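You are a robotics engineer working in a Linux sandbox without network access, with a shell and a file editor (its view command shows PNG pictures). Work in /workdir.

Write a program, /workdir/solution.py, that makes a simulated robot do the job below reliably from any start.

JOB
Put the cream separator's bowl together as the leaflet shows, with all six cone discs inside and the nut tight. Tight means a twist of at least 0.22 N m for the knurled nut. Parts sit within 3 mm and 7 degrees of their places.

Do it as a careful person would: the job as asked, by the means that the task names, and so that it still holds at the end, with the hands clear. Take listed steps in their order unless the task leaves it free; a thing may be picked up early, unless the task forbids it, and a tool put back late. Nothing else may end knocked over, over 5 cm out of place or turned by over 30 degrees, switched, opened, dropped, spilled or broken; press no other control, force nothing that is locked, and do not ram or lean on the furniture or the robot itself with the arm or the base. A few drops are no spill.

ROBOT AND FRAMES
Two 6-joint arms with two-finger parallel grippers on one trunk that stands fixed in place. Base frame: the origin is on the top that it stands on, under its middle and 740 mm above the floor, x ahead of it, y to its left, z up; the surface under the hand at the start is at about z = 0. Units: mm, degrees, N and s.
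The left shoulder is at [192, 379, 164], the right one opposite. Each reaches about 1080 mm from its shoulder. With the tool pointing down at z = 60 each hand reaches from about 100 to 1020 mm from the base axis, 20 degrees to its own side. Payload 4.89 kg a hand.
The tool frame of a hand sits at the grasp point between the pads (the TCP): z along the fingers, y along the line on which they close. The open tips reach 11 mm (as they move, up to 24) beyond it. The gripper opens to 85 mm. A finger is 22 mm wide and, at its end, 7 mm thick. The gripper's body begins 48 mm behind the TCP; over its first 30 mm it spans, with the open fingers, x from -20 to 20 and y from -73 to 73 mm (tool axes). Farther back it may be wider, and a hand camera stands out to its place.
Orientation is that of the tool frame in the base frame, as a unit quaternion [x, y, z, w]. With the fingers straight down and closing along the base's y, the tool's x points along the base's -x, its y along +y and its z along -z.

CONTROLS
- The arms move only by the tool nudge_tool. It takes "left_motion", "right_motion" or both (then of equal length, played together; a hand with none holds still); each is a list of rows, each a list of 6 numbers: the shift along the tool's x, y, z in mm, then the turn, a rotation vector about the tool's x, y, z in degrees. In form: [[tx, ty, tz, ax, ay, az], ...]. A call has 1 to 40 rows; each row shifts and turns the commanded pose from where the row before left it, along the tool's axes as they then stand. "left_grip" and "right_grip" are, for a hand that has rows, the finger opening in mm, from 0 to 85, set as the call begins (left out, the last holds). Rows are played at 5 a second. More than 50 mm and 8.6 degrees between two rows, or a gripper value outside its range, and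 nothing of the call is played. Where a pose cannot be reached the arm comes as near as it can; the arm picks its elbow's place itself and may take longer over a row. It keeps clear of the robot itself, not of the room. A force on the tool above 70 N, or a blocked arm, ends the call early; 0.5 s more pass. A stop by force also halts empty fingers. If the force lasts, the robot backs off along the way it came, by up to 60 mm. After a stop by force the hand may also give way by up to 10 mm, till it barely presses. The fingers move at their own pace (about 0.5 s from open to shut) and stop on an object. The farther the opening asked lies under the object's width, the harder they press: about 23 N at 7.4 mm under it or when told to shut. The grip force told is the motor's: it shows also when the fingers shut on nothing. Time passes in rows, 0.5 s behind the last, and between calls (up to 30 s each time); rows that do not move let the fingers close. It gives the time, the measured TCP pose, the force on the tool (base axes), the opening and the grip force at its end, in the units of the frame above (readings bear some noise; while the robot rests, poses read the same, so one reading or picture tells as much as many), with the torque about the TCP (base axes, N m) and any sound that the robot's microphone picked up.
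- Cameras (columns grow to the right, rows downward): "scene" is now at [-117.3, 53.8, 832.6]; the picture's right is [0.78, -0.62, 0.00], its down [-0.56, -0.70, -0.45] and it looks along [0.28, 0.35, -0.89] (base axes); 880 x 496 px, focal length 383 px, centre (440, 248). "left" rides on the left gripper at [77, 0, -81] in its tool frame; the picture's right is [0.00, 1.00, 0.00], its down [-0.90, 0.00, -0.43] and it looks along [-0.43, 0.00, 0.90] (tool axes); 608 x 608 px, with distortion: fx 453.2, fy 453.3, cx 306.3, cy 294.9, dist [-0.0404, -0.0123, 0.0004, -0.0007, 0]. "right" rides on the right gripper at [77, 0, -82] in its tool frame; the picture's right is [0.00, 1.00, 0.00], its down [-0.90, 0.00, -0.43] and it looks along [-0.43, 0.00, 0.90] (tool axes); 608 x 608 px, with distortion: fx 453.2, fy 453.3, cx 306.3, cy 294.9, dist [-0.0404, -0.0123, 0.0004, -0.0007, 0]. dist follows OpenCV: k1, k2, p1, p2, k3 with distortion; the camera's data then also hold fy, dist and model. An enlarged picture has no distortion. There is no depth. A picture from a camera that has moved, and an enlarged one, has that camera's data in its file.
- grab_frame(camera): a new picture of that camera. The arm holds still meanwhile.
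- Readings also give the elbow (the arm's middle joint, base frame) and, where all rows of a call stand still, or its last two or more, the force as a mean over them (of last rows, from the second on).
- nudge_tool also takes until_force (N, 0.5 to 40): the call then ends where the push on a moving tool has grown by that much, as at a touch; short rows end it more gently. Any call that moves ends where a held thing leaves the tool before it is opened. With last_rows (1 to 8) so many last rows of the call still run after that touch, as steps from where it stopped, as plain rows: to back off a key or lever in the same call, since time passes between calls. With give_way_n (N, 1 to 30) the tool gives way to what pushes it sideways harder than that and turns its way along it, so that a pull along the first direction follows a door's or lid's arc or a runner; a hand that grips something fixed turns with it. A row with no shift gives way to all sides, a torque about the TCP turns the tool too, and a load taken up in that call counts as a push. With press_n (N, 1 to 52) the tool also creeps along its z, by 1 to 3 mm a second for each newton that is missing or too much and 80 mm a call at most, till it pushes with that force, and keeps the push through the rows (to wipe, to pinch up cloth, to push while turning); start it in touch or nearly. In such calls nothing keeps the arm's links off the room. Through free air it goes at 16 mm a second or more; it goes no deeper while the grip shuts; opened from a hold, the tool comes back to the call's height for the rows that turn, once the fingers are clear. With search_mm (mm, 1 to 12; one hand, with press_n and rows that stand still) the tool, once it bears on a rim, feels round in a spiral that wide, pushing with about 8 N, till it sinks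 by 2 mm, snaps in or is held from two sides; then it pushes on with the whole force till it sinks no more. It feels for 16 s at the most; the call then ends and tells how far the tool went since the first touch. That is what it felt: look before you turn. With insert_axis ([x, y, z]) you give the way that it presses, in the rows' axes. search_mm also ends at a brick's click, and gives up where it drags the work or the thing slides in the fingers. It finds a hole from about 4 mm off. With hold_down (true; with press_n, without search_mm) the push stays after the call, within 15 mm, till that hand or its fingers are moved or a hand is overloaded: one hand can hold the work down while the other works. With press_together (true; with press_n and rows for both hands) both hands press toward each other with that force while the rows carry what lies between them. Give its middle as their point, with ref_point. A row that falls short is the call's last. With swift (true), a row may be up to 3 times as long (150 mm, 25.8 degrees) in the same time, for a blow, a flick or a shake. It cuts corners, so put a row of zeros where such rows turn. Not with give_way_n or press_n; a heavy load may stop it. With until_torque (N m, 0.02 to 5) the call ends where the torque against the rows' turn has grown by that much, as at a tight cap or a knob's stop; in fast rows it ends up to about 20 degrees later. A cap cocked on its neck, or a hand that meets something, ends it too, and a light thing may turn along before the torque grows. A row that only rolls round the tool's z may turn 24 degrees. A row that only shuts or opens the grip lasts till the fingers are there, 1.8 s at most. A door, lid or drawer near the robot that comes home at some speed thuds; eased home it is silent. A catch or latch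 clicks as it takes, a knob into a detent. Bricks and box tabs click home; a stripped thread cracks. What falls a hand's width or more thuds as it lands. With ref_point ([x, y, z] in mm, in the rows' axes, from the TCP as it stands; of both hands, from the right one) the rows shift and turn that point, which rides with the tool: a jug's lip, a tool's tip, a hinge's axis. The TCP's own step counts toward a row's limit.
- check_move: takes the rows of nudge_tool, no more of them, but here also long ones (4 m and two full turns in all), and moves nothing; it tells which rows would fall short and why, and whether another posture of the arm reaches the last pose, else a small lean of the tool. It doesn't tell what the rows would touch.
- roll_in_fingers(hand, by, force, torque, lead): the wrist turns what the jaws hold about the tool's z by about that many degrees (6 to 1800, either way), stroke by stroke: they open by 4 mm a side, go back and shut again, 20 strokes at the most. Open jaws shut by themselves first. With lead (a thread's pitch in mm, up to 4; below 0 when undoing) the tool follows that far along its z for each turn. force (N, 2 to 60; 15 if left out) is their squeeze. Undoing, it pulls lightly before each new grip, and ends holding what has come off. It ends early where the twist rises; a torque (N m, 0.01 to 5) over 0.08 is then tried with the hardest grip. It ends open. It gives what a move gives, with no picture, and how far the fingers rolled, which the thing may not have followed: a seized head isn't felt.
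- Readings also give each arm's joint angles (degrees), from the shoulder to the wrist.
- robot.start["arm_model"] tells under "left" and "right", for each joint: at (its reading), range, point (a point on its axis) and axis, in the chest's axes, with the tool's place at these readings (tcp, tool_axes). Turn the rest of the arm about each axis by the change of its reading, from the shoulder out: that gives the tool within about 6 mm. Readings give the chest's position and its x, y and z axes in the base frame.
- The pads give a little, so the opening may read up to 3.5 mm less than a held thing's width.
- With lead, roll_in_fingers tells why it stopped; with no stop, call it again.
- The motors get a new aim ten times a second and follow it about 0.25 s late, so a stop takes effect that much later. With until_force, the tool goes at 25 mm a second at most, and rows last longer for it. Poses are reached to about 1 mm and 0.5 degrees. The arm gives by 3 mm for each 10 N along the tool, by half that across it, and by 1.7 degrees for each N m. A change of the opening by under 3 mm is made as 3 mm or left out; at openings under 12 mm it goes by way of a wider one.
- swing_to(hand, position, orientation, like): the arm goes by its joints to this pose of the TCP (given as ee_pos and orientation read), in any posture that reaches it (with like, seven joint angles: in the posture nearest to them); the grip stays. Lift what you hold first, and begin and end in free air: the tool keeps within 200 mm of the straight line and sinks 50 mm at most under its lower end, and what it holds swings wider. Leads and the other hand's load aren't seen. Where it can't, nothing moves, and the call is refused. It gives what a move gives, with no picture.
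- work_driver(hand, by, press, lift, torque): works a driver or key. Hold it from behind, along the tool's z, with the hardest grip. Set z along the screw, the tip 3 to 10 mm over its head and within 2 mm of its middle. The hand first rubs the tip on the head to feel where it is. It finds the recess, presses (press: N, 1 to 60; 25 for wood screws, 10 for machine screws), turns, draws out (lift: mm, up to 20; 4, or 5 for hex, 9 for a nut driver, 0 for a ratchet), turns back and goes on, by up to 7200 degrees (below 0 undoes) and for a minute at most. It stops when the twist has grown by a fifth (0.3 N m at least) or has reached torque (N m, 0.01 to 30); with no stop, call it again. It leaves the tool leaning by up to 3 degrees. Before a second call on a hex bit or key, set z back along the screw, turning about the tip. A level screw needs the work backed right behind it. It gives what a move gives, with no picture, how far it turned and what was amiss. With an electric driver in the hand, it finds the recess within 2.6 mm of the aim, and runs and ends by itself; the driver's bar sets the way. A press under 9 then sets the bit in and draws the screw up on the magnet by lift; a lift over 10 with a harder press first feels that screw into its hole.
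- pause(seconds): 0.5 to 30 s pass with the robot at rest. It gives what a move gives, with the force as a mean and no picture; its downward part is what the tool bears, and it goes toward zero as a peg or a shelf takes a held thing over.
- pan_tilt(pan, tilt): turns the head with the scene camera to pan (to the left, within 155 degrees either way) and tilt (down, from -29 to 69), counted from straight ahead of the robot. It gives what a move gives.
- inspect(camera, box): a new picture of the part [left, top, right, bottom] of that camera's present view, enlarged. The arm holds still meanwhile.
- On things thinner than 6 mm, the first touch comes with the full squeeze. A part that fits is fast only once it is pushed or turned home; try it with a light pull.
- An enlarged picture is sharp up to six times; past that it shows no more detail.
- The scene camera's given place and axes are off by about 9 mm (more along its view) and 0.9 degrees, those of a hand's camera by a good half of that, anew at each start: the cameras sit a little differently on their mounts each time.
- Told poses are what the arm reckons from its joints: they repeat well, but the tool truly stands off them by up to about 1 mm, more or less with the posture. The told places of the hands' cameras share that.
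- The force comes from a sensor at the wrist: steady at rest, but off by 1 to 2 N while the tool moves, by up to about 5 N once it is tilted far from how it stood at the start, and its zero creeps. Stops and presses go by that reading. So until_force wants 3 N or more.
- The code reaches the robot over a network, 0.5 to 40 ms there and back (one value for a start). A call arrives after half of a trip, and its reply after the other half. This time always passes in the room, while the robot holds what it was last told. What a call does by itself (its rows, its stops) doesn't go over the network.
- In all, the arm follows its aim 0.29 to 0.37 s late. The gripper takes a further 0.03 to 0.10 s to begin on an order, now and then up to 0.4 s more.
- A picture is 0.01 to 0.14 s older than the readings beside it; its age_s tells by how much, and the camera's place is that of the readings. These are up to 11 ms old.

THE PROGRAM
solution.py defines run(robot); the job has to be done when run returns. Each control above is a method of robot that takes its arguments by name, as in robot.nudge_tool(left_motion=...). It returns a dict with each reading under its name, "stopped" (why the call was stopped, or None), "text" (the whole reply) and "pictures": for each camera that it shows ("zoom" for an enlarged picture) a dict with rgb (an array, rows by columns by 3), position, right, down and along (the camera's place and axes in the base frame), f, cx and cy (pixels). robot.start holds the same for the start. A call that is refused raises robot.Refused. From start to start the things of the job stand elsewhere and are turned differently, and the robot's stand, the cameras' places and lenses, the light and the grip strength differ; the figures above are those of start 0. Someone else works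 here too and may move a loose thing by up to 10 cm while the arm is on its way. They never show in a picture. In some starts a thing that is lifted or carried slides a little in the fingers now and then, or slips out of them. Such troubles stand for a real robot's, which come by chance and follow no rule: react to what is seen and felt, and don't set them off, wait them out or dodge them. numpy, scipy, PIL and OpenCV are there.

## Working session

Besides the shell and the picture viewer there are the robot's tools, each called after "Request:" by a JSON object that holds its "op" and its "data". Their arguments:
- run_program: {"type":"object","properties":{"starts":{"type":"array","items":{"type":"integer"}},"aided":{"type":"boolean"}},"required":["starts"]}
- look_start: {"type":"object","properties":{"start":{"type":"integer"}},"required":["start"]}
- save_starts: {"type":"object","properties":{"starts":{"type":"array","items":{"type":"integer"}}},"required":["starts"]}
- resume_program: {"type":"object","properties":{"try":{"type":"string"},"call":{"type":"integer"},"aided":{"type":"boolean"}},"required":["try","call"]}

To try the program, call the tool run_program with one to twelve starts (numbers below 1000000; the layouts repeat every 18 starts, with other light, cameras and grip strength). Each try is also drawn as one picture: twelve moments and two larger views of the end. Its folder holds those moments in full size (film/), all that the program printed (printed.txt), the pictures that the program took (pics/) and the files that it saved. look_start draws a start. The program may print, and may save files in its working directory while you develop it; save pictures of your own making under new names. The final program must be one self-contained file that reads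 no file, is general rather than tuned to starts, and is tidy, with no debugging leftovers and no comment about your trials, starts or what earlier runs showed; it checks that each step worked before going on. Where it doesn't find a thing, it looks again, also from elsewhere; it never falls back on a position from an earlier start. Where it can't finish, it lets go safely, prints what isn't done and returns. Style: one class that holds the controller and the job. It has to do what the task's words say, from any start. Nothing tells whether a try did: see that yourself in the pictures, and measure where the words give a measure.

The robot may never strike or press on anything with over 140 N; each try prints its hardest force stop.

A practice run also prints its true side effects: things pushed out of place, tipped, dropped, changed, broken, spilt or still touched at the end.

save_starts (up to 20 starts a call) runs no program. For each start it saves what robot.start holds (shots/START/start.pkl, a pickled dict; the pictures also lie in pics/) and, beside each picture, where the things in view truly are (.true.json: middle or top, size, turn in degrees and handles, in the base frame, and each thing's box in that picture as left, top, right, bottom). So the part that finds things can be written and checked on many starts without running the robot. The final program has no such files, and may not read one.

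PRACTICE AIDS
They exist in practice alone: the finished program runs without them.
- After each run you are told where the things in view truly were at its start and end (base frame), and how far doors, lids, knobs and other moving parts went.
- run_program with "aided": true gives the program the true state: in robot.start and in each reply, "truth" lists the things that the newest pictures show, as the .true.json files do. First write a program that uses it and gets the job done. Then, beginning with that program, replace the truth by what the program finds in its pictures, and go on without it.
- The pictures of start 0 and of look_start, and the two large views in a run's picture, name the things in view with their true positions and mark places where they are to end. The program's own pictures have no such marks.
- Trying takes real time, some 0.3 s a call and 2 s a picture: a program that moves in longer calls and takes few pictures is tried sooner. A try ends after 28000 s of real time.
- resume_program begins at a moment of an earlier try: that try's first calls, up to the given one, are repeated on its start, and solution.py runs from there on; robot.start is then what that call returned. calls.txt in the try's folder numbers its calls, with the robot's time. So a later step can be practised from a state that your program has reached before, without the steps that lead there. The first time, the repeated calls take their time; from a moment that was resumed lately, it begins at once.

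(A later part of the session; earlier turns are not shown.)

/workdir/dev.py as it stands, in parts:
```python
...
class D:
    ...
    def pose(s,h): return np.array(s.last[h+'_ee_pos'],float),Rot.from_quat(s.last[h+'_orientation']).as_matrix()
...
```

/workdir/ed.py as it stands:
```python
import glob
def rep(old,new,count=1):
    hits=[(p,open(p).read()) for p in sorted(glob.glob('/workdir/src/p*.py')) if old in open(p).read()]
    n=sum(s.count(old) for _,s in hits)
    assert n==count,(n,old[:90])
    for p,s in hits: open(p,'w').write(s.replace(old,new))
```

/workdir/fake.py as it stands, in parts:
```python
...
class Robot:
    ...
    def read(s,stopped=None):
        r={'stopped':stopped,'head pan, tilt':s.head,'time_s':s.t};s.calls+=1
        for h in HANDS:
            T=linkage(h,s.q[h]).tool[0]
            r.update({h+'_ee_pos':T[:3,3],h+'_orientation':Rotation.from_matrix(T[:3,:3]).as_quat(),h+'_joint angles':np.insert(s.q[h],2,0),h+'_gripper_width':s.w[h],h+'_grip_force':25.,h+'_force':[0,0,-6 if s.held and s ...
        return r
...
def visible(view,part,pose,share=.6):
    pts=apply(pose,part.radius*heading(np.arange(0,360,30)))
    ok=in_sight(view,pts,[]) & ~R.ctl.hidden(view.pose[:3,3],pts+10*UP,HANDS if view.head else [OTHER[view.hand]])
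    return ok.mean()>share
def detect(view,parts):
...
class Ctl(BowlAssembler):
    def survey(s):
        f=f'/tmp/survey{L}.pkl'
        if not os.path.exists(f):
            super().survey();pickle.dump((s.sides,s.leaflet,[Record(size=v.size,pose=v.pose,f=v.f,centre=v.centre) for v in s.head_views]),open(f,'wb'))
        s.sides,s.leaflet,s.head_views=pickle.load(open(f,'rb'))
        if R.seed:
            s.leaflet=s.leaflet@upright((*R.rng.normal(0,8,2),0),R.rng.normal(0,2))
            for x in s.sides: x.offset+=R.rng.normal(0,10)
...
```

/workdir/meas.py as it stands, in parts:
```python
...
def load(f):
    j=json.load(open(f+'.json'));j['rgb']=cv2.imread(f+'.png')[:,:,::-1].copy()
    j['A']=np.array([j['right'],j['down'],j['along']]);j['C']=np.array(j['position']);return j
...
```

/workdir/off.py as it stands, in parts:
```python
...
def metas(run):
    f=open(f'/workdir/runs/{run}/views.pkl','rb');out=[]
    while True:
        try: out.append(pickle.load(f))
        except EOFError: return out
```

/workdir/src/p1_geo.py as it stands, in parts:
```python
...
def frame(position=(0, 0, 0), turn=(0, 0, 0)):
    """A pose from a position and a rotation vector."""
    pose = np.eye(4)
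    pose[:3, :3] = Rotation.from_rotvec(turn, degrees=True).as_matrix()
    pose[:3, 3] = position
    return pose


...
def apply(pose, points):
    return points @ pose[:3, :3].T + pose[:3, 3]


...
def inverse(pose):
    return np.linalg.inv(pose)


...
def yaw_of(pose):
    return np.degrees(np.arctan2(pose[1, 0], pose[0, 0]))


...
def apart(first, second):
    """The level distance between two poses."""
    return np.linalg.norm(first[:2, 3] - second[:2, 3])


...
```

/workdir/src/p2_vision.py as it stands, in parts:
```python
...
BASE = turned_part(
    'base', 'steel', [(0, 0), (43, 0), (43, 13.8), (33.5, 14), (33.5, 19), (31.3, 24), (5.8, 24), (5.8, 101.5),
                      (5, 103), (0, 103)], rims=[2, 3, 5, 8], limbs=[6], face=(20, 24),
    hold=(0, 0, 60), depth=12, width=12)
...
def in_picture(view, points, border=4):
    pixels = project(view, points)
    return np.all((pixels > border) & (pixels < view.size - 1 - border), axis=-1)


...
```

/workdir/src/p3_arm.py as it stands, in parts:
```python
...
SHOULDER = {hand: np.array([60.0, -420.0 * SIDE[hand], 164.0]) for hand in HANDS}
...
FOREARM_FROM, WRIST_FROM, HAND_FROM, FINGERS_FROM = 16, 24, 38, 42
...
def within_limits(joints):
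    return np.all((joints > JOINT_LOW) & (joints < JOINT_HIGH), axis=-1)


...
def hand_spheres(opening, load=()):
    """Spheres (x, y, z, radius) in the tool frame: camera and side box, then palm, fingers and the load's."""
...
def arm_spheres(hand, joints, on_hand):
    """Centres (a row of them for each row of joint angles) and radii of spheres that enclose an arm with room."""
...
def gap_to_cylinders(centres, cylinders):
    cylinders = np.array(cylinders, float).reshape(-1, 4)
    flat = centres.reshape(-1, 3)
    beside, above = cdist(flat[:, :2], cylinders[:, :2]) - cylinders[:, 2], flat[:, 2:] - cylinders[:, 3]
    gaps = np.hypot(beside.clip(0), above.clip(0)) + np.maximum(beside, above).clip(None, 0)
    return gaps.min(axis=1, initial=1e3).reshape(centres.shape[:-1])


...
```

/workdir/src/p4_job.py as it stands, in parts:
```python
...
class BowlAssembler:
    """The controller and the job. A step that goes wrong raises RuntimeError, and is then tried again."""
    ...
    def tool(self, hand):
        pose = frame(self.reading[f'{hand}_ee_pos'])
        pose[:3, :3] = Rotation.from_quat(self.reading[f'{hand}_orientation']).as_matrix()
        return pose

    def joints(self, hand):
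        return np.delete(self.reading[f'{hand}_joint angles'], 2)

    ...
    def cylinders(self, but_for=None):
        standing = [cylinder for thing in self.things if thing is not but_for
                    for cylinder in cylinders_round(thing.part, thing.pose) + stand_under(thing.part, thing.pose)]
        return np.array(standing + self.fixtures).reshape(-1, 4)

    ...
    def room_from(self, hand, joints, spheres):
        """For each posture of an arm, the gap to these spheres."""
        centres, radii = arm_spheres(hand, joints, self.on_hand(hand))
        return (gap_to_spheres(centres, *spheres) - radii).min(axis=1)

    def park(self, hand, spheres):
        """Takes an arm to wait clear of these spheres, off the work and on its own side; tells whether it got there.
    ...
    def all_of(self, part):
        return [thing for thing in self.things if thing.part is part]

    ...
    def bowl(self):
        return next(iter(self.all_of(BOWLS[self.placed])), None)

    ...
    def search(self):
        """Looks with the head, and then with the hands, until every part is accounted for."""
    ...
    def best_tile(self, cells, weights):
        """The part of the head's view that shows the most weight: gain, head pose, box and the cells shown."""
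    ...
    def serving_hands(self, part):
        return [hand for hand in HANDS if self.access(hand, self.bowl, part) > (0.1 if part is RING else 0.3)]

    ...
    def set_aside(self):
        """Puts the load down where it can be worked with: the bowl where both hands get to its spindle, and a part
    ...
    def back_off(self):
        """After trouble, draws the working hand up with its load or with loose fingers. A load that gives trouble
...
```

```bash
cd /workdir && python3 - <<'EOF'
from ed import rep
rep('''        off_the_work = cdist(places, [thing.pose[:3, 3] for thing in self.things]).min(axis=1).clip(None, 550)
''','''        off_the_work = cdist(places[:, :2], self.cylinders()[:, :2]).min(axis=1, initial=550)
''') if False else None
rep('''        off_the_work = cdist(places, [thing.pose[:3, 3] for thing in self.things]).min(axis=1).clip(None, 550)
''','''        work = np.reshape([thing.pose[:3, 3] for thing in self.things], (-1, 3))
        off_the_work = cdist(places, work).min(axis=1, initial=550)
''')
rep('''            except RuntimeError as trouble:
''','''            except (RuntimeError, ValueError) as trouble:
''')
rep('''        with suppress(RuntimeError):
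            self.back_off()''','''        with suppress(RuntimeError, ValueError):
            self.back_off()''')
rep('''        with suppress(RuntimeError):
            if self.load:
                height''','''        with suppress(RuntimeError, ValueError):
            if self.load:
                height''')
EOF
sed -i 's/return ok.mean()>share/return ok.mean()>share and not(part is BOWLS[0] and not view.head and apply(inverse(view.pose),pose[:3,3])[2]>440)/' fake.py; rm -f /tmp/survey*.pkl; cat allfake.sh fsum.sh; (timeout 570 ./allfake.sh 0 3 ; ./fsum.sh)
```

```text
#!/bin/bash
cd /workdir; (for s in "$@"; do python3 fake.py $s 0 1 2 3 4 5 6 7 8; done > /tmp/f0.txt 2>&1 & for s in "$@"; do python3 fake.py $s 9 10 11 12 13 14 15 16 17; done > /tmp/f1.txt 2>&1; wait); cat /tmp/f0.txt /tmp/f1.txt | grep -v "^The bowl is\|^Not done\|slipped out of" | uniq -c | sed 's/^ *//; s/cone/c/g' | cut -c1-700
#!/bin/bash
cat /tmp/f0.txt /tmp/f1.txt | grep -v "^The bowl is\|^Not done\|slipped out of\|nut slid over" | uniq -c | sed -E 's/^ *//; s/->\[[^]]*\]/>/g; s/DROP\[[^]]*\]/!/g; s/([LR]):[a-z]+ ?/\1/g; s/ seed[0-9]+//; s/ calls [0-9]+//' | cut -c1-260
1 Step 1: the base is nowhere to be seen.
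1 == L0 done 11 sim 553 cpu 37 ? ? ? ? ? ? ? ? ? ? ? ? ? ? ? ? ? LLLLLLLLLLL[]
1 == L1 done 11 sim 424 cpu 29 ? LLLLLLLLLLL[]
1 == L2 done 11 sim 401 cpu 14 ? RRRRRRRRRRR[]
1 == L3 done 11 sim 445 cpu 13 ? RRRRRRLLLLL[]
4 Step 1: the base is nowhere to be seen.
1 == L4 done 11 sim 770 cpu 77 ? ? ? ? ? ? ? ? ? ? ? ? ? ? ? ? ? ? ? ? ? ? ? ? ? ? ? ? ? ? ? ? ? ? ? ? ? ? ? R>0 LLLLLLLLLLL[]
1 == L5 done 11 sim 443 cpu 16 ? ? RRRRLLLLRRR[]
1 == L6 done 11 sim 471 cpu 48 ? ? LRRRLLLLRRR>0 R[]
1 == L7 done 11 sim 496 cpu 24 ? ? RRRRLLLLRRR>0 L[]
1 Step 1: the base is nowhere to be seen.
1 == L8 done 11 sim 577 cpu 23 ? ? ? ? ? ? ? ? ? ? ? ? ? ? ? R>0 RRRRLLLLLLL[]
1 == L9 done 11 sim 439 cpu 18 ? LLLLLLLLRRR[]
1 == L10 done 11 sim 425 cpu 17 ? ? ? ? RRRRRRRRRRR[]
1 == L11 done 11 sim 440 cpu 20 ? RRRRLLLLLLR[]
1 == L12 done 11 sim 433 cpu 40 RRRRLLLLLLR[]
1 == L13 done 11 sim 456 cpu 13 ? RRRRRRLLLLL[]
1 == L14 done 11 sim 452 cpu 30 ? RRRRLLLLRRR[]
1 == L15 done 11 sim 445 cpu 20 ? ? RLLLLLLLLRR[]
1 == L16 done 11 sim 485 cpu 20 ? ? ? RR>0 RRRLLLLLLR[]
1 == L17 done 11 sim 464 cpu 20 ? ? RRR>0 RRRLLLLLL[]
1 Step 1: the base is no longer where it was seen.
1 == L9 done 11 sim 453 cpu 11 ? RRRRLLLLRRR['base[341. 196.]>@0', 'nut[101.  49.]>@3']
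1 Step 11: the fingers missed the nut.
1 Step 11: the base is no longer where it was seen.
1 == L10 done 11 sim 417 cpu 11 ? RRRRRRRRRRR['base[273.  19.]>@10']
1 == L11 done 11 sim 447 cpu 14 ? RRRRLLLLLLR['top disc[133.  76.]>@1', 'nut[164. 225.]>@10']
```

```bash
cd /workdir; pkill -f fake.py; cat > t_search.py <<'EOF'
import sys
sys.argv=['fake.py']+sys.argv[1:]
src=open('/workdir/fake.py').read().split("if __name__=='__main__':")[0]
exec(src)
class C2(Ctl):
    def look_from_elsewhere(s,cells,w):
        k=np.linalg.norm(cells[:,:2]-R.base.pose[:2,3],axis=1).argmin()
        v,shown=BowlAssembler.look_from_elsewhere(s,cells,w)
        top=cells[np.argsort(-w)[:200]]
        print('look',v.hand,v.tool[:3,3],'yaw %.0f'%yaw_of(v.tool),'gain %.2f of %.1f'%(shown@w,w.sum()),'base w %.3f shown %.2f depth %.0f'%(w[k],shown[k],apply(inverse(v.pose),R.base.pose[:3,3])[2]),'inpic',in_picture(v,R.base.pose[:3,3]),'vis',visible(v,BASE.__class__(radius=43),R.base.pose))
        return v,shown
seed=int(sys.argv[1])
for L in map(int,sys.argv[2:]):
    R=Robot(L,seed);R.err=np.r_[R.rng.normal(0,9,2),0];c=R.ctl=C2(R);c.log=[];c.survey();print('L',L,R.base.pose[:3,3],c.joints('left'))
    try: c.search()
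    except RuntimeError as e: print(e)
EOF
timeout 300 python3 t_search.py 0 0 4 8
```

```text
L 0 [309. 484.   0.] [-74. -12. 106.  94.  90. -74.]
look right [422. 304. 311.] yaw -6 gain 15.07 of 102.9 base w 0.372 shown 0.80 depth 444 inpic True vis True
look right [  39. -144.  348.] yaw 92 gain 9.08 of 78.4 base w 0.091 shown 0.00 depth 154 inpic False vis False
look right [422. 304. 311.] yaw -66 gain 6.51 of 69.6 base w 0.091 shown 0.72 depth 478 inpic True vis True
look right [ 266. -184.  267.] yaw -153 gain 3.15 of 63.8 base w 0.030 shown 0.00 depth 496 inpic False vis False
look right [  38. -108.  282.] yaw 36 gain 2.49 of 60.8 base w 0.030 shown 0.00 depth 115 inpic False vis False
look right [ -4. 127. 363.] yaw -73 gain 2.38 of 58.4 base w 0.030 shown 0.00 depth 542 inpic False vis False
look right [422. 304. 311.] yaw -101 gain 2.79 of 56.1 base w 0.030 shown 0.79 depth 454 inpic True vis True
look right [422. 304. 311.] yaw -57 gain 1.67 of 53.4 base w 0.007 shown 0.72 depth 479 inpic True vis True
look right [422. 304. 311.] yaw -28 gain 1.53 of 51.7 base w 0.002 shown 0.74 depth 467 inpic True vis True
the base is nowhere to be seen
L 4 [140. 316.   0.] [  0.  15.  85. 100.  90.   0.]
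look right [391. 242. 322.] yaw -103 gain 23.18 of 167.7 base w 0.349 shown 0.00 depth 404 inpic True vis False
look right [-113.  226.  293.] yaw -172 gain 15.44 of 142.7 base w 0.324 shown 0.00 depth 485 inpic True vis False
look right [391. 242. 322.] yaw -53 gain 12.09 of 97.7 base w 0.375 shown 0.71 depth 488 inpic True vis True
look right [  39. -144.  348.] yaw -89 gain 9.49 of 86.0 base w 0.117 shown 0.00 depth 618 inpic True vis True
look right [ 170. -145.  336.] yaw 177 gain 5.11 of 76.3 base w 0.129 shown 0.00 depth 387 inpic False vis False
look right [242. 103. 341.] yaw -114 gain 4.16 of 71.4 base w 0.129 shown 0.72 depth 481 inpic True vis True
look right [316. 173. 390.] yaw -20 gain 3.05 of 58.5 base w 0.039 shown 0.47 depth 551 inpic True vis True
look right [-113.  226.  293.] yaw -155 gain 2.57 of 55.5 base w 0.021 shown 0.00 depth 486 inpic True vis False
look right [  38. -108.  282.] yaw 96 gain 2.44 of 53.0 base w 0.021 shown 0.00 depth 184 inpic False vis False
the base is nowhere to be seen
L 8 [200. 370.   0.] [-28. -14. 115. 100.  90. -28.]
look right [235. 176. 377.] yaw -58 gain 23.84 of 152.8 base w 0.480 shown 0.56 depth 526 inpic True vis True
look right [286. 255. 391.] yaw -22 gain 14.07 of 131.6 base w 0.256 shown 0.62 depth 513 inpic True vis True
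look right [270. 249. 367.] yaw -43 gain 6.98 of 103.6 base w 0.101 shown 0.66 depth 496 inpic True vis True
look right [  39. -144.  348.] yaw -42 gain 9.05 of 96.8 base w 0.036 shown 0.00 depth 519 inpic False vis False
look right [ 170. -145.  336.] yaw 175 gain 3.98 of 72.3 base w 0.036 shown 0.00 depth 405 inpic False vis False
look right [286. 255. 391.] yaw -127 gain 4.22 of 68.4 base w 0.036 shown 0.71 depth 477 inpic True vis True
look right [269. 273. 369.] yaw -73 gain 2.62 of 64.4 base w 0.011 shown 0.68 depth 488 inpic True vis True
look right [ 76.  85. 240.] yaw -50 gain 3.07 of 61.9 base w 0.004 shown 0.00 depth 382 inpic False vis False
look right [260. 273. 357.] yaw -60 gain 2.01 of 58.9 base w 0.004 shown 0.71 depth 478 inpic True vis True
the base is nowhere to be seen
```

```bash
cd /workdir && python3 - <<'EOF'
from ed import rep
rep('''        unseen = {'head': np.ones(len(cells)), 'hand': np.ones(len(cells))}
''','''        seen = {'head': np.zeros(len(cells)), 'hand': np.zeros(len(cells))}   # how well, from 0 to 1
''')
rep('''            gain, head, box, shown = self.best_tile(cells, likely * unseen['head'])
            if gain > 0.12 * likely @ unseen['hand'] and looks['head'] < 9 + 3 * looks['hand']:
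''','''            gain, head, box, shown = self.best_tile(cells, likely * (1 - seen['head']) * (1 - seen['hand']))
            likely *= 1 - 0.97 * seen['head']
            if gain > 0.12 * likely @ (1 - seen['hand']) and looks['head'] < 9 + 3 * looks['hand']:
''')
rep('''self.look_from_elsewhere(cells, likely * unseen['hand']), 'hand'
''','''self.look_from_elsewhere(cells, likely, seen['hand']), 'hand'
''')
rep('''            unseen['head'] *= 1 - 0.99 * shown
            unseen['hand'] *= 1 - 0.97 * shown
''','''            seen[eye] = np.maximum(seen[eye], shown)
''')
rep('''    def look_from_elsewhere(self, cells, weights):
        """Takes a hand's camera to where it sees the most weight, and gives its view and how well that shows each
        cell. While the tall spindle's place is unknown, the arm whose shoulder may sweep over it stays still."""''',
'''    def look_from_elsewhere(self, cells, weights, seen):
        """Takes a hand's camera to where it sees the most weight better than it was seen before, and gives its view
        and how well that shows each cell. While the tall spindle's place is unknown, the arm whose shoulder may sweep
        over it stays still."""''')
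rep('''np.interp(depth, (350, 500, 600), (1, 0.6, 0))''','''np.interp(depth, (320, 500, 620), (1, 0.55, 0))''')
rep('''options.append((shown @ weights / (1500 + way), hand, joints, tool, shown))''','''options.append(((shown - 0.9 * seen).clip(0) @ weights / (1500 + way), hand, joints, tool, shown))''')
EOF
sed -i 's/def look_from_elsewhere(s,cells,w):/def look_from_elsewhere(s,cells,w,seen):/; s/look_from_elsewhere(s,cells,w)$/look_from_elsewhere(s,cells,w,seen)/' t_search.py; timeout 300 python3 t_search.py 0 0 4 8 10
```

```text
L 0 [309. 484.   0.] [-74. -12. 106.  94.  90. -74.]
look right [422. 304. 311.] yaw -6 gain 14.28 of 103.8 base w 0.372 shown 0.74 depth 444 inpic True vis True
look right [  39. -144.  348.] yaw 92 gain 8.37 of 104.5 base w 0.406 shown 0.00 depth 154 inpic False vis False
look right [ 266. -184.  267.] yaw 133 gain 4.51 of 94.0 base w 0.406 shown 0.00 depth 150 inpic False vis False
look right [  38. -108.  282.] yaw -61 gain 7.20 of 94.0 base w 0.406 shown 0.00 depth 527 inpic False vis False
look right [391. 242. 322.] yaw -66 gain 9.69 of 94.0 base w 0.406 shown 0.00 depth 507 inpic True vis True
look right [400. 236. 339.] yaw 3 gain 9.42 of 94.0 base w 0.407 shown 0.00 depth 446 inpic True vis True
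look right [422. 304. 311.] yaw -66 gain 14.88 of 94.0 base w 0.407 shown 0.66 depth 478 inpic True vis True
look right [422. 304. 311.] yaw -117 gain 13.37 of 93.8 base w 0.446 shown 0.78 depth 434 inpic True vis True
L 4 [140. 316.   0.] [  0.  15.  85. 100.  90.   0.]
look right [391. 242. 322.] yaw -103 gain 21.40 of 167.9 base w 0.349 shown 0.00 depth 404 inpic True vis False
look right [-113.  226.  293.] yaw -172 gain 14.32 of 165.3 base w 0.324 shown 0.00 depth 485 inpic True vis False
look right [391. 242. 322.] yaw -53 gain 24.26 of 166.4 base w 0.375 shown 0.65 depth 488 inpic True vis True
look right [110. -91. 234.] yaw 18 gain 8.91 of 151.2 base w 0.375 shown 0.00 depth 252 inpic False vis False
look right [ 266. -184.  267.] yaw 147 gain 5.91 of 137.3 base w 0.410 shown 0.00 depth 184 inpic False vis False
look right [335. 221. 252.] yaw -48 gain 20.99 of 137.3 base w 0.410 shown 0.00 depth 420 inpic True vis True
L 8 [200. 370.   0.] [-28. -14. 115. 100.  90. -28.]
look right [235. 176. 377.] yaw -58 gain 22.41 of 153.1 base w 0.480 shown 0.52 depth 526 inpic True vis True
look right [ 75.  48. 295.] yaw 23 gain 12.67 of 156.7 base w 0.561 shown 0.00 depth 269 inpic False vis False
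look right [252. 214. 266.] yaw -53 gain 25.31 of 123.4 base w 0.561 shown 0.81 depth 414 inpic True vis True
L 10 [273.  19.   0.] [-44.  -6.  95.  89.  90. -44.]
look left [414. 464. 354.] yaw -8 gain 16.70 of 120.1 base w 0.000 shown 0.00 depth 458 inpic False vis False
look right [ 414. -189.  383.] yaw 68 gain 10.42 of 105.3 base w 0.000 shown 0.00 depth 392 inpic True vis False
```

```bash
cd /workdir && ./allfake.sh 3 > /dev/null; ./fsum.sh > fs_a.txt; DROP=1 ./allfake.sh 4 > /dev/null; ./fsum.sh > fs_b.txt; cat fs_a.txt fs_b.txt
```

```text
Still running in the background as job /tmp/bash_jobs.1000/c1b9ff679ea5 (pid 14700).
```

```bash
cd /workdir; cat /tmp/bash_jobs.1000/c1b9ff679ea5/rc 2>/dev/null; ps aux | grep fake.py | grep -v grep | cut -c1-150; cat fs_a.txt; echo ---; cat fs_b.txt 2>/dev/null || ./fsum.sh
```

```text
0
1 Step 11: the base is no longer where it was seen.
11 Step 11: no clear way for the left hand.
1 == L0 done 10 sim 342 cpu 465 ? ? ? LLLLLLLLLLL? ^684 ^684 ^684 ^684 ^684 ^684 ^684 ^684 ^684 ^684 ^684 ^684 ^684 ['base[309. 484.]>@10', 'base[250. 518.]>@10', 'ARMS-19@10']
1 == L1 done 11 sim 423 cpu 34 ? LLLLLLLLLLL['top disc[135. 248.]>@2', 'nut[103.  57.]>@7']
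1 == L2 done 11 sim 411 cpu 12 ? RRRRRRRRRRR[]
1 == L3 done 11 sim 487 cpu 13 ? RRRRRRLLLLL>0 R['nut[ 81. 104.]>@3', 'top disc[ 179. -138.]>@6']
1 == L4 done 11 sim 495 cpu 39 ? ? ? R>0 RRRRLLLLLLL['hood[ 81. 112.]>@7']
1 == L5 done 11 sim 444 cpu 17 ? RRRRLLLLRRR[]
1 Step 11: the nut is no longer where it was seen.
1 == L6 done 11 sim 469 cpu 23 ? ? LRRRLLLLRRR? R['top disc[ 82. 257.]>@0', 'nut[  6. 177.]>@3']
1 Step 11: the base is no longer where it was seen.
1 == L7 done 11 sim 538 cpu 23 ? ? RRRRLLLLRRR>0 L['base[282. 254.]>@10', 'base[242. 294.]>@10']
1 Step 11: the nut is no longer where it was seen.
1 Step 11: the base is no longer where it was seen.
1 == L8 done 11 sim 545 cpu 19 ? ? ? R>0 RRRRLLLLLLLR? ^209 ^209 ['nut[278. 246.]>@7', 'base[120. 120.]>@10']
1 Step 1: the base is no longer where it was seen.
1 == L9 done 11 sim 453 cpu 12 ? RRRRLLLLRRR['base[341. 196.]>@0', 'nut[101.  49.]>@3']
1 Step 11: the fingers missed the nut.
1 Step 11: the base is no longer where it was seen.
1 == L10 done 11 sim 417 cpu 12 ? RRRRRRRRRRR['base[273.  19.]>@10']
1 == L11 done 11 sim 447 cpu 15 ? RRRRLLLLLLR['top disc[133.  76.]>@1', 'nut[164. 225.]>@10']
1 Step 11: the base is no longer where it was seen.
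11 Step 11: no clear way for the right hand.
1 == L12 done 10 sim 334 cpu 2254 LRRRLLLLLLR['nut[ 10. 250.]>@6', 'base[290. 284.]>@10']
1 Step 11: the base is no longer where it was seen.
1 == L13 done 11 sim 474 cpu 14 ? ? RRRRRRLLLLL^182 ['nut[218. -46.]>@7', 'base[171. 162.]>@10']
1 == L14 done 11 sim 443 cpu 56 ? RRRRLLLLRRR[]
1 == L15 done 11 sim 442 cpu 18 ? ? LLLLLLLLLRR[]
1 == L16 done 11 sim 488 cpu 18 ? ? ? RR>0 RRRLLLLLLR['nut[ 15. 278.]>@0']
1 Step 6: no clear way for the left hand.
1 == L17 done 11 sim 502 cpu 49 ? ? ? ? ? ? ? RRR>0 RRRLLLLLLL['hood[131. -62.]>@1']
---
1 == L0 done 11 sim 847 cpu 52 ? ? ? L!0 LL!0 ? LL!180 L^181 >117 L^181 >0 LL!97 ? ? ? ? ? ? L>0 R^218 >0 RR!180 R^178 >180 R>105 R>0 R['hood[ 52. 127.]>@0', 'nut[170.  46.]>@8']
1 == L1 done 11 sim 594 cpu 20 ? L!0 ? LL!112 L>0 LL!117 L>0 LL!0 LL!90 ? L>0 L['nut[103.  57.]>@3', 'nut[48. 78.]>@9']
1 Step 10: the hood is no longer where it was seen.
1 Step 11: the fingers missed the nut.
1 Step 11: the base is no longer where it was seen.
1 == L2 done 11 sim 643 cpu 21 ? R!0 RR!0 RR!180 R^182 >117 R>0 RRR!97 R^187 >0 RR!90 R>0 R['hood[ 323. -244.]>@3', 'base[108.  95.]>@10']
1 Step 11: the base is no longer where it was seen.
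1 == L3 done 11 sim 670 cpu 29 ? R!0 RR!112 ? L>0 LL!117 L>0 LL!0 LL!90 ? L>0 L['top disc[ 179. -138.]>@1', 'base[238. 136.]>@10']
2 Step 9: no clear way for the left hand.
1 == L4 done 11 sim 920 cpu 126 ? ? ? ? ? ? ? ? R>0 R!0 RR!112 R>0 RL!180 LLR>132 R>0 LL!97 R^189 >0 RR!180 R^178 >180 R>90 R>0 R['disc carrier[352. 157.]>@0', 'hood[ 81. 112.]>@1']
1 Step 10: the base is no longer where it was seen.
1 == L5 done 11 sim 818 cpu 35 ? L!0 LL!112 L>0 R>0 LR!117 ? L>0 LL!97 ? L^218 >0 LL!180 R^178 >180 R>90 R>0 R['base[342. 220.]>@1', 'base[436. 225.]>@9']
1 == L6 done 11 sim 685 cpu 31 ? ? R!0 RR!0 RR!117 R>0 RR!97 R^193 >0 RR>0 R!90 ? R>0 R['top disc[ 82. 257.]>@0', 'hood[186.  17.]>@0']
1 == L7 done 11 sim 765 cpu 45 ? ? R!0 RR!112 R>112 R^183 >0 RR!180 ? R>117 R^181 >0 RR!97 R^178 >0 RR>0 L!90 ? ? R>0 R['hood[135.   9.]>@0', 'hood[167. -49.]>@1']
1 == L8 done 11 sim 682 cpu 41 ? ? ? ? R>0 R!0 RR!0 RL!117 L^180 >0 LL!0 LL!90 L>0 R['disc carrier[282. 492.]>@0', 'hood[118. 227.]>@5']
1 Step 1: the right hand cannot get at the sealing ring.
1 Step 9: the top disc is nowhere to be seen.
1 == L9 done 11 sim 733 cpu 37 ? R!0 RRR!0 RR!180 ? ? ? ? ? ? ? ? ? ? ? ? R^179 >117 R^178 >0 RR!0 RR!90 ? R>0 R['nut[101.  49.]>@2', 'nut[ 60. 121.]>@3']
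1 Step 11: the base is no longer where it was seen.
1 == L10 done 11 sim 763 cpu 26 ? ? R!0 RR!112 R^178 >0 RR!180 R^184 >117 R>0 RR!0 RR!180 R^178 >180 L>90 R>0 L['hood[ 372. -333.]>@5', 'base[273.  19.]>@10']
1 Step 10: the fingers shut on 0 mm, not on the hood.
1 Step 10: the base is no longer where it was seen.
1 == L11 done 11 sim 700 cpu 24 ? R!0 RR!112 R>0 RL!117 R>0 RR!97 RR^218 >0 RR!90 R>0 R['nut[164. 225.]>@0', 'base[310. 240.]>@9']
1 Step 6: the base is no longer where it was seen.
1 Step 7: the base is no longer where it was seen.
1 Step 8: the cone disc is no longer where it was seen.
1 Step 8: the right hand has no room to look.
1 Step 8: the cone disc is no longer where it was seen.
1 Step 8: the right hand has no room to look.
1 Step 8: the cone disc is no longer where it was seen.
1 Step 8: the right hand has no room to look.
1 Step 8: the cone disc is no longer where it was seen.
1 Step 8: the right hand has no room to look.
1 Step 8: the cone disc is no longer where it was seen.
1 Step 8: the right hand has no room to look.
1 Step 8: the cone disc is no longer where it was seen.
1 Step 8: the right hand has no room to look.
1 == L12 done 7 sim 436 cpu 48 L!0 LR!112 R>0 R? >0 >0 ? ['base[290. 284.]>@5', 'base[221. 301.]>@6']
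1 Step 7: the base is no longer where it was seen.
8 Step 10: the fingers shut on 0 mm, not on the hood.
1 == L13 done 11 sim 894 cpu 25 ? R!0 RR!0 RL!117 L>0 LL!97 LLRLRLRLR^185 >0 LL!90 L>0 L['nut[218. -46.]>@0', 'base[171. 162.]>@6']
1 == L14 done 11 sim 622 cpu 75 ? R!0 LR!0 RR!117 ? R>0 RR!0 RR!90 ? R>0 R['top disc[ 80. 270.]>@4', 'hood[230. -44.]>@6']
1 Step 9: the base is no longer where it was seen.
1 == L15 done 11 sim 697 cpu 33 ? R!0 RL!112 L^179 >0 LL!117 ? L^176 >117 L>0 LL!0 LL>0 L!90 ? L>0 L['base[324. 227.]>@8', 'nut[122. 234.]>@8']
1 == L16 done 11 sim 811 cpu 31 ? ? ? ? R!0 LR>0 R!0 ? RL!117 L>0 RR!0 RR!180 R>0 R^178 >180 R>90 R>0 R['disc carrier[152. 313.]>@0', 'hood[181. -74.]>@2']
1 Step 5: the base is no longer where it was seen.
1 Step 11: the base is no longer where it was seen.
1 == L17 done 11 sim 680 cpu 24 ? ? ? ? R!0 RR!112 R>0 RR>0 R!180 ? R>117 R^180 >0 RR!0 RR>0 R!90 ? R>0 R? ^189 ^189 ['base[220. 220.]>@4', 'base[196. 281.]>@10']
```

```bash
cd /workdir && grep -H "TROUBLE.*no longer" runs/02[5-9]*/log.txt runs/03[025]*/log.txt | cut -d'|' -f1 | sed 's/runs.//; s/.log.txt//; s/TROUBLE the//; s/is no longer.*//' | tr '\n' ';' | cut -c1-1500; echo; (V=1 timeout 200 python3 fake.py 3 12 > /tmp/v12.txt 2>&1 &); V=1 timeout 200 python3 fake.py 3 0 > /tmp/v0.txt 2>&1; for f in /tmp/v12.txt /tmp/v0.txt; do echo $f; n=$(grep -n "Step 11" $f | head -1 | cut -d: -f1); sed -n "$((n-4)),$((n+32))p" $f; done
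```

```text
025_start202: disc carrier ;028_start220: bowl ;030_start259: nut ;030_start259: nut ;032_start283: disc carrier ;032_start286: sealing ring ;032_start286: top disc ;032_start287: base ;032_start287: base ;032_start287: base ;032_start287: base ;032_start287: base ;032_start287: base ;032_start287: base ;032_start287: base ;032_start287: base ;032_start287: base ;032_start287: base ;032_start287: base ;035_start306: disc carrier ;035_start314: base ;035_start318: base ;035_start323: cone disc ;035_start323: cone disc ;

/tmp/v12.txt
PLAN right False [ 88.  31.  78. 110.  90. -12.] [  64.   31.   78.  110.   90. -141.] 2
PLAN left True [-160.  -30.   90.   60.   90.   -0.] [-160.  -12.   30.   18.   90.    0.] 2
    l 14 [-19. 591. 711.] [-160.  -12.   30.   18.   90.   -0.] 53.0
    r 17 [238. 260. 153.] [  64.   31.   78.  110.   90. -141.] 34
Step 11: the base is no longer where it was seen.
    r 2 [238. 260. 190.] [  64.   30.   75.  105.   90. -141.] 34
PLAN right False [  64.   30.   75.  105.   90. -141.] [  70.   30.   80.  110.   90. -150.] 2
    r 3 [164. 268. 153.] [  70.   30.   80.  110.   90. -150.] 34
PLAN right False [  70.   30.   80.  110.   90. -150.] [  69.   36.   71.  107.   90. -151.] 2
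    r 4 [198. 304. 153.] [  69.   36.   71.  107.   90. -151.] 34
    r 1 [198. 304. 129.] [  69.   37.   73.  110.   90. -151.] 34
    r 31 [198. 304. 129.] [ 69.  37.  73. 110.  90.  80.] 34
    r 6 [198. 304. 129.] [ 69.  37.  73. 110.  90.  80.] 34
    r 2 [198. 304. 129.] [ 69.  37.  73. 110.  90.  80.] 46.0
    r 3 [198. 304. 188.] [ 69.  35.  68. 102.  90.  80.] 46.0
    r 1 [198. 304. 190.] [ 69.  35.  67. 102.  90.  80.] 46.0
PLAN right False [ 69.  35.  67. 102.  90.  80.] [69. 34. 62. 96. 90. 80.] 2
PLAN left True [-160.  -12.   30.   18.   90.   -0.] [ 96. -12.  30.  18.  90.   0.] None
PLAN left True [-160.  -12.   30.   18.   90.   -0.] [ 64. -12.  30.  18.  90.   0.] None
PLAN left True [-160.  -12.   30.   18.   90.   -0.] [144. -30.  90.  60.  90.   0.] None
PLAN left True [-160.  -12.   30.   18.   90.   -0.] [117. -27. 108.  81.  90.   0.] None
PLAN left True [-160.  -12.   30.   18.   90.   -0.] [ 80. -12.  30.  18.  90.   0.] None
PLAN left True [-160.  -12.   30.   18.   90.   -0.] [112. -30.  90.  60.  90.   0.] None
PLAN/tmp/v0.txt
    l 7 [170.  46. 153.] [ 54. -11. 129. 118.  90. -96.] 34
PLAN left False [ 54. -11. 129. 118.  90. -96.] [-62. -48. 146.  98.  90.  88.] 2
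    l 40 [325. 402. 167.] [-26. -36. 141. 105.  90.  30.] 34
    l 19 [260. 512. 153.] [-62. -48. 146.  98.  90.  88.] 34
Step 11: the base is no longer where it was seen.
    l 2 [260. 512. 190.] [-62. -48. 140.  92.  90.  88.] 34
PLAN right True [ 65. -35. 113.  79.  90.   0.] [ 53.  34.  49.  83.  90. -18.] 3
PLAN right False [ 65. -35. 113.  79.  90.   0.] [ 53.  34.  49.  83.  90. -18.] 2
PLAN left True [-62. -48. 140.  92.  90.  88.] [-160.  -12.   30.   18.   90.    0.] 2
    l 33 [-19. 591. 711.] [-160.  -12.   30.   18.   90.   -0.] 34
    r 21 [391. 242. 322.] [ 53.  34.  49.  83.  90. -18.] 85.0
PLAN left False [-160.  -12.   30.   18.   90.   -0.] [-84. -53. 147.  94.  90.  51.] None
PLAN left True [-160.  -12.   30.   18.   90.   -0.] [-160.  -12.   30.   18.   90.    0.] 2
    l 2 [-19. 591. 711.] [-160.  -12.   30.   18.   90.   -0.] 34
PLAN left False [-160.  -12.   30.   18.   90.   -0.] [-84. -53. 147.  94.  90.  51.] None
Step 11: no clear way for the left hand.
    l 2 [-19. 591. 711.] [-160.  -12.   30.   18.   90.   -0.] 34
PLAN left False [-160.  -12.   30.   18.   90.   -0.] [   1.  -32.  141.  109.   90. -109.] None
PLAN left True [-160.  -12.   30.   18.   90.   -0.] [-160.  -12.   30.   18.   90.    0.] 2
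    l 2 [-19. 591. 711.] [-160.  -12.   30.   18.   90.   -0.] 34
PLAN left False [-160.  -12.   30.   18.   90.   -0.] [   1.  -32.  141.  109.   90. -109.] None
Step 11: no clear way for the left hand.
    l 2 [-19. 591. 711.] [-160.  -12.   30.   18.   90.   -0.] 34
PLAN left False [-160.  -12.   30.   18.   90.   -0.] [-80. -48. 146.  98.  90.  40.] None
PLAN left True [-160.  -12.   30.   18.   90.   -0.] [-160.  -12.   30.   18.   90.    0.] 2
    l 2 [-19. 591. 711.] [-160.  -12.   30.   18.   90.   -0.] 34
PLAN left False [-160.  -12.   30.   18.   90.   -0.] [-80. -48. 146.  98.  90.  40.] None
Step 11: no clear way for the left hand.
    l 2 [-19. 591. 711.] [-160.  -12.   30.   18.   90.   -0.] 34
PLAN left False [-160.  -12.   30.   18.   90.   -0.] [  1. -32. 141. 109.  90. 131.] None
PLAN left True [-160.  -12.   30.   18.   90.   -0.] [-160.  -12.   30.   18.   90.    0.] 2
    l 2 [-19. 591. 711.] [-160.  -12.   30.   18.   90.   -0.]
```

```bash
cd /workdir && python3 - <<'EOF'
import glob,os,pickle,numpy as np
from off import metas
LAY=pickle.load(open('layouts.pkl','rb'))
order={'sealing ring':0,'disc carrier':1,'top disc':8,'bowl hood':9,'knurled nut':10,'separator bowl base':99}
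n=0
for r in sorted(glob.glob('runs/02[5-9]_start*')+glob.glob('runs/03[0-5]_start*')):
    r=os.path.basename(r)
    try: ms=metas(r)
    except Exception: continue
    n+=1
    L=int(r.split('start')[1])%18
    last={t['name']:(np.array(t['centre'][:2]),0,0) for t in LAY[L] if t['name'] in order};ev=[]
    carried=False
    for m in ms:
        carried|=bool(m['load']) and m['load'][0]=='base'
        for t in m['truth']:
            k=t['name']
            if k in order and (m['step']<order[k]) and not(order[k]==99 and carried):
                p=np.array(t['centre'][:2])
                if np.linalg.norm(p-last[k][0])>25: ev.append(f"{k.split()[-1]} {np.linalg.norm(p-last[k][0]):.0f}mm pic{last[k][1]}-{m['n']} step{last[k][2]}-{m['step']}")
                last[k]=(p,m['n'],m['step'])
    if ev: print(r,L,ev)
print(n)
EOF
```

```text
029_start234 0 ['disc 106mm pic18-19 step0-0', 'nut 2535mm pic21-22 step0-0', 'carrier 326mm pic24-25 step0-0', 'hood 443mm pic33-34 step0-0']
029_start235 1 ['disc 205mm pic15-16 step0-0', 'nut 230mm pic18-19 step0-0', 'carrier 95mm pic21-22 step0-0', 'disc 36mm pic21-22 step0-0', 'hood 204mm pic28-29 step0-0']
029_start236 2 ['disc 157mm pic18-19 step0-0', 'disc 79mm pic21-22 step0-0', 'nut 177mm pic21-22 step0-0', 'carrier 230mm pic24-25 step0-0', 'disc 44mm pic33-34 step0-0', 'hood 272mm pic33-34 step0-0']
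029_start239 5 ['nut 162mm pic21-22 step0-0', 'carrier 101mm pic24-25 step0-0', 'hood 178mm pic33-34 step0-0']
029_start244 10 ['disc 69mm pic19-20 step0-0', 'nut 298mm pic20-21 step0-0', 'carrier 73mm pic23-24 step0-0', 'hood 360mm pic32-33 step0-0']
029_start245 11 ['disc 250mm pic19-20 step0-0', 'carrier 50mm pic22-39 step0-0', 'disc 131mm pic22-39 step0-0', 'nut 70mm pic22-39 step0-0']
029_start246 12 ['nut 215mm pic0-7 step0-0', 'disc 112mm pic15-16 step0-0', 'carrier 47mm pic25-31 step0-0']
029_start249 15 ['disc 177mm pic17-18 step0-0', 'nut 43mm pic20-21 step0-0', 'carrier 63mm pic30-31 step0-0', 'hood 374mm pic37-38 step0-0', 'hood 45mm pic38-39 step0-0']
030_start264 12 ['nut 215mm pic0-9 step0-0']
033_start291 3 ['base 27mm pic36-37 step0-0', 'base 35mm pic48-49 step0-0']
033_start294 6 ['base 52mm pic12-13 step0-0']
035_start318 12 ['nut 215mm pic0-8 step0-0', 'base 54mm pic9-10 step0-0']
48
```

```bash
cd /workdir && python3 - <<'EOF'
from ed import rep
rep('''    def rate(self, hand, options, on_hand, target=None):
''','''    def can_swing(self, hand, joints):
        """Which postures are within the joints' limits, and not cut off by a part that the low shoulder would meet."""
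        swings, swing = np.arange(-170, 171, 2.0), self.joints(hand)[0]
        centres, radii = arm_spheres(hand, np.outer(np.r_[swing, swings], np.eye(6)[0]), hand_spheres(0))
        room = (gap_to_cylinders(centres[:, :UPPER_ARM_FROM], self.cylinders()) - radii[:UPPER_ARM_FROM]).min(axis=1)
        barred = swings[room[1:] < min(room[0], 20) - 2]
        low, high = barred[barred < swing].max(initial=-180), barred[barred > swing].min(initial=180)
        return within_limits(joints) & (joints[..., 0] > low) & (joints[..., 0] < high)

    def rate(self, hand, options, on_hand, target=None):
''')
rep('''FOREARM_FROM, WRIST_FROM, HAND_FROM, FINGERS_FROM = 16, 24, 38, 42''','''UPPER_ARM_FROM, FOREARM_FROM, WRIST_FROM, HAND_FROM, FINGERS_FROM = 2, 16, 24, 38, 42''')
rep('''        valid = within_limits(joints).all(axis=1)
''','''        valid = self.can_swing(hand, joints).all(axis=1)
''')
rep('''        stations = stations[within_limits(stations)]
        places = linkage''','''        stations = stations[self.can_swing(hand, stations)]
        places = linkage''')
rep('''            else:
                (view, shown), eye =''','''            else:
                if self.load:
                    self.set_aside()
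                (view, shown), eye =''')
EOF
(V=1 timeout 400 python3 fake.py 3 12 > /tmp/v12.txt 2>&1 &); V=1 timeout 200 python3 fake.py 3 0 > /tmp/v0.txt 2>&1; V=1 DROP=1 timeout 200 python3 fake.py 4 12 > /tmp/v12d.txt 2>&1; sleep 20; tail -n 1 /tmp/v0.txt /tmp/v12.txt /tmp/v12d.txt | cut -c1-300; n=$(grep -n "Step 11" /tmp/v12.txt | head -1 | cut -d: -f1); sed -n "$((n+11)),$((n+30))p" /tmp/v12.txt;  n=$(grep -n "Step 7" /tmp/v12d.txt | head -1 | cut -d: -f1); sed -n "$((n)),$((n+70))p" /tmp/v12d.txt | grep -v "^    [lr] [0-9] "
```

```text
==> /tmp/v0.txt <==
== L0 seed3 done 11 sim 558 calls 345 cpu 15 ? ? ? L:seal L:disc L:cone L:cone L:cone L:cone L:cone L:cone L:top L:hood L:nut ->[300. 280.]0 ? L:base ->[120. 180.]0 L:nut ->[260. 300.]0 R:nut ['base[309. 484.]->[250. 518.]@10', 'nut[300. 280.]->[257. 306.]@10']

==> /tmp/v12.txt <==
== L12 seed3 done 10 sim 334 calls 223 cpu 11 L:seal R:disc R:cone R:cone L:cone L:cone L:cone L:cone L:top L:hood R:nut ['nut[ 10. 250.]->[-49. 275.]@6', 'base[290. 284.]->[198. 304.]@10']

==> /tmp/v12d.txt <==
== L12 seed4 done 7 sim 445 calls 266 cpu 47 L:seal DROP[100. 180.]0 L:seal R:disc DROP[180. 315.]112 R:disc ->[189. 307.]0 R:disc ->[140. 160.]0 ? ->[140. 160.]0 ? ['base[290. 284.]->[221. 301.]@5', 'base[221. 301.]->[163. 263.]@6']
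    r 1 [198. 304. 190.] [ 69.  35.  67. 102.  90.  80.] 46.0
PLAN right False [ 69.  35.  67. 102.  90.  80.] [69. 34. 62. 96. 90. 80.] 2
PLAN right True [ 69.  35.  67. 102.  90.  80.] [ 65. -35. 113.  79.  90.   0.] 2
    r 19 [  39. -144.  348.] [ 65. -35. 113.  79.  90.  -0.] 46.0
PLAN right False [ 65. -35. 113.  79.  90.  -0.] [69. 34. 62. 96. 90. 80.] 2
Step 11: no clear way for the right hand.
    r 2 [  39. -144.  348.] [ 65. -35. 113.  79.  90.  -0.] 46.0
PLAN right False [ 65. -35. 113.  79.  90.  -0.] [ 69.  34.  62.  96.  90. 123.] 2
PLAN right True [ 65. -35. 113.  79.  90.  -0.] [ 65. -35. 113.  79.  90.   0.] 2
    r 2 [  39. -144.  348.] [ 65. -35. 113.  79.  90.  -0.] 46.0
PLAN right False [ 65. -35. 113.  79.  90.  -0.] [ 69.  34.  62.  96.  90. 123.] 2
Step 11: no clear way for the right hand.
    r 2 [  39. -144.  348.] [ 65. -35. 113.  79.  90.  -0.] 46.0
PLAN right False [ 65. -35. 113.  79.  90.  -0.] [ 69.  34.  62.  96.  90. 123.] 2
PLAN right True [ 65. -35. 113.  79.  90.  -0.] [ 65. -35. 113.  79.  90.   0.] 2
    r 2 [  39. -144.  348.] [ 65. -35. 113.  79.  90.  -0.] 46.0
PLAN right False [ 65. -35. 113.  79.  90.  -0.] [ 69.  34.  62.  96.  90. 123.] 2
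Step 11: no clear way for the right hand.
    r 2 [  39. -144.  348.] [ 65. -35. 113.  79.  90.  -0.] 46.0
PLAN right False [ 65. -35. 113.  79.  90.  -0.] [ 69.  34.  62.  96.  90. 123.] 2
Step 7: the base is no longer where it was seen.
PLAN right False [ 66.  27.  79. 106.  90. 166.] [ 65.  25.  90. 115.  90. 105.] 2
PLAN right False [ 65.  25.  90. 115.  90. 105.] [ 67.  34.  76. 110.  90.  47.] 2
    r 11 [217. 283. 142.] [ 67.  34.  76. 110.  90.  47.] 62
PLAN right False [ 67.  34.  76. 110.  90.  47.] [ 70.  30.  82. 112.  90.  50.] 2
PLAN right False [ 70.  28.  78. 106.  90.  50.] [ 70.  28.  78. 106.  90.  50.] 2
Step 8: the cone disc is no longer where it was seen.
PLAN left False [ 80. -12.  30.  18.  90.   0.] [-12. -22. 119.  97.  90.  31.] 2
PLAN left False [ 80. -12.  30.  18.  90.   0.] [-12. -22. 119.  97.  90.  31.] 2
PLAN right True [ 70.  28.  78. 106.  90.  50.] [119.  -5. 107. 102.  90.   0.] 4
    r 33 [-271.  -92.  262.] [119.  -5. 107. 102.  90.   0.] 74.0
    l 29 [412. 359. 271.] [-12. -22. 119.  97.  90.  31.] 74.0
Step 8: the cone disc is no longer where it was seen.
PLAN right False [119.  -5. 107. 102.  90.   0.] [ 58.  65.  21. 106.  90.  -1.] 4
PLAN left True [-12. -22. 119.  97.  90.  31.] [ 80. -12.  30.  18.  90.   0.] 2
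    l 29 [-49. 266. 711.] [ 80. -12.  30.  18.  90.   0.] 74.0
    r 40 [379. 405. 259.] [ 60.  48.  39. 104.  90.  -1.] 74.0
Step 8: the right hand has no room to look.
Step 8: the cone disc is no longer where it was seen.
PLAN right False [ 58.  65.  19. 104.  90.  -1.] [ 58.  65.  21. 106.  90.  -1.] 2
Step 8: the right hand has no room to look.
Step 8: the cone disc is no longer where it was seen.
PLAN right False [ 58.  65.  19. 104.  90.  -1.] [ 58.  65.  21. 106.  90.  -1.] 2
Step 8: the right hand has no room to look.
Step 8: the cone disc is no longer where it was seen.
PLAN right False [ 58.  65.  19. 104.  90.  -1.] [ 58.  65.  21. 106.  90.  -1.] 2
Step 8: the right hand has no room to look.
Step 8: the cone disc is no longer where it was seen.
PLAN right False [ 58.  65.  19. 104.  90.  -1.] [ 58.  65.  21. 106.  90.  -1.] 2
Step 8: the right hand has no room to look.
Step 8: the cone disc is no longer where it was seen.
Not done: cone disc, top disc, hood, nut
== L12 seed4 done 7 sim 445 calls 266 cpu 47 L:seal DROP[100. 180.]0 L:seal R:disc DROP[180. 315.]112 R:disc ->[189. 307.]0 R:disc ->[140. 160.]0 ? ->[140. 160.]0 ? ['base[290. 284.]->[221. 301.]@5', 'base[221. 301.]->[163. 263.]@6']
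```

```bash
cd /workdir && python3 - <<'EOF'
from ed import rep
rep('''def stations_of(hand):
''','''def bars_shoulder(site):
    """Whether a spindle at this site stands where a shoulder would sweep over it."""
    return any(apart(site, frame(place)) < SHOULDER_SWEEP for place in SHOULDER.values())


def stations_of(hand):
''')
rep('''JOINT_LOW = np.array''','''SHOULDER_SWEEP = 232.0
JOINT_LOW = np.array''')
rep('''                return for_discs + 5 * for_ring - apart(site, here) / 800
''','''                return for_discs + 5 * for_ring - 0.5 * bars_shoulder(site) - apart(site, here) / 800
''')
rep('''        """Moves the bowl if no hand gets this part to its spindle, unless it is the part itself that is in the way.
        A bowl that can't be taken either is looked at from near by."""
        if self.serving_hands(part) or any(apart(thing.pose, self.bowl.pose) < 80 for thing in self.all_of(part)):
            return
''','''        """Moves the bowl if no hand gets this part to its spindle or, after trouble, if it bars a shoulder; but not
        while the part itself lies at it. A bowl that can't be taken either is looked at from near by."""
        well_placed = self.serving_hands(part) and not (self.troubles > 1 and bars_shoulder(self.bowl.pose))
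        if well_placed or any(apart(thing.pose, self.bowl.pose) < 80 for thing in self.all_of(part)):
            return
''')
rep('''        """Sees to it that the other arm is clear of these postures of the hand's arm, and tells whether it is."""
''','''        """Sees to it that the other arm is clear of these postures of the hand's arm, and tells whether it is.
        After trouble, one that cannot get away may be passed more closely."""
''')
rep('''        return self.room_from(other, self.joints(other), swept)[0] > 25 or self.park(other, swept)
''','''        room = self.room_from(other, self.joints(other), swept)[0]
        return room > 25 or self.park(other, swept) or room > max(25 - 8 * self.troubles, 0)
''')
EOF
grep -n "16\b" /dev/null; (timeout 400 python3 fake.py 3 12 0 2>&1 | cut -c1-400 > /tmp/v12.txt &); DROP=1 timeout 400 python3 fake.py 4 12 13 2>&1 | uniq -c | cut -c1-500 | grep -v slipped; sleep 5; cat /tmp/v12.txt
```

```text
      1 Step 6: the base is no longer where it was seen.
      1 Step 7: the base is no longer where it was seen.
      2 Step 8: the cone disc is no longer where it was seen.
      1 The bowl is together and the nut is tight.
      1 == L12 seed4 done 11 sim 822 calls 500 cpu 68 L:seal DROP[100. 180.]0 L:seal R:disc DROP[180. 315.]112 R:disc ->[189. 307.]0 R:disc ->[140. 160.]0 ? ->[140. 160.]0 ? R:base ->[120. 180.]0 L:top DROP[298. 238.]180 L:top ^175 ->[289. 231.]117 L:top ^189 ->[322. 229.]0 L:top L:hood DROP[107.  69.]97 L:hood ->[136.  69.]0 L:hood R:nut DROP[-59. 315.]90 R:nut ->[145. 280.]0 R:nut ['base[290. 284.]->[221. 301.]@5', 'base[221. 301.]->[163. 263.]@6']
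      1 Step 7: the base is no longer where it was seen.
      8 Step 10: the fingers shut on 0 mm, not on the hood.
      1 The bowl is together and the nut is tight.
      1 == L13 seed4 done 11 sim 894 calls 498 cpu 26 ? R:seal DROP[253.  72.]0 R:seal R:disc DROP[308. 167.]0 R:disc L:top DROP[225. 121.]117 L:top ->[247. 124.]0 L:top L:hood DROP[ 170. -123.]97 L:hood L:hood R:hood L:hood R:hood L:hood R:hood L:hood R:hood ^185 ->[ 200. -140.]0 L:hood L:nut DROP[237.  81.]90 L:nut ->[220.  58.]0 L:nut ['nut[218. -46.]->[271. -90.]@0', 'base[171. 162.]->[102. 157.]@6']
Step 11: the base is no longer where it was seen.
Step 11: no clear way for the right hand.
The bowl is together and the nut is tight.
== L12 seed3 done 11 sim 447 calls 299 cpu 12 L:seal R:disc R:cone R:cone L:cone L:cone L:cone L:cone L:top L:hood R:nut ['nut[ 10. 250.]->[-49. 275.]@6', 'base[290. 284.]->[198. 304.]@10']
Step 11: the base is no longer where it was seen.
The bowl is together and the nut is tight.
== L0 seed3 done 11 sim 558 calls 345 cpu 17 ? ? ? L:seal L:disc L:cone L:cone L:cone L:cone L:cone L:cone L:top L:hood L:nut ->[300. 280.]0 ? L:base ->[120. 180.]0 L:nut ->[260. 300.]0 R:nut ['base[309. 484.]->[250. 518.]@10', 'nut[300. 280.]->[257. 306.]@10']
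```

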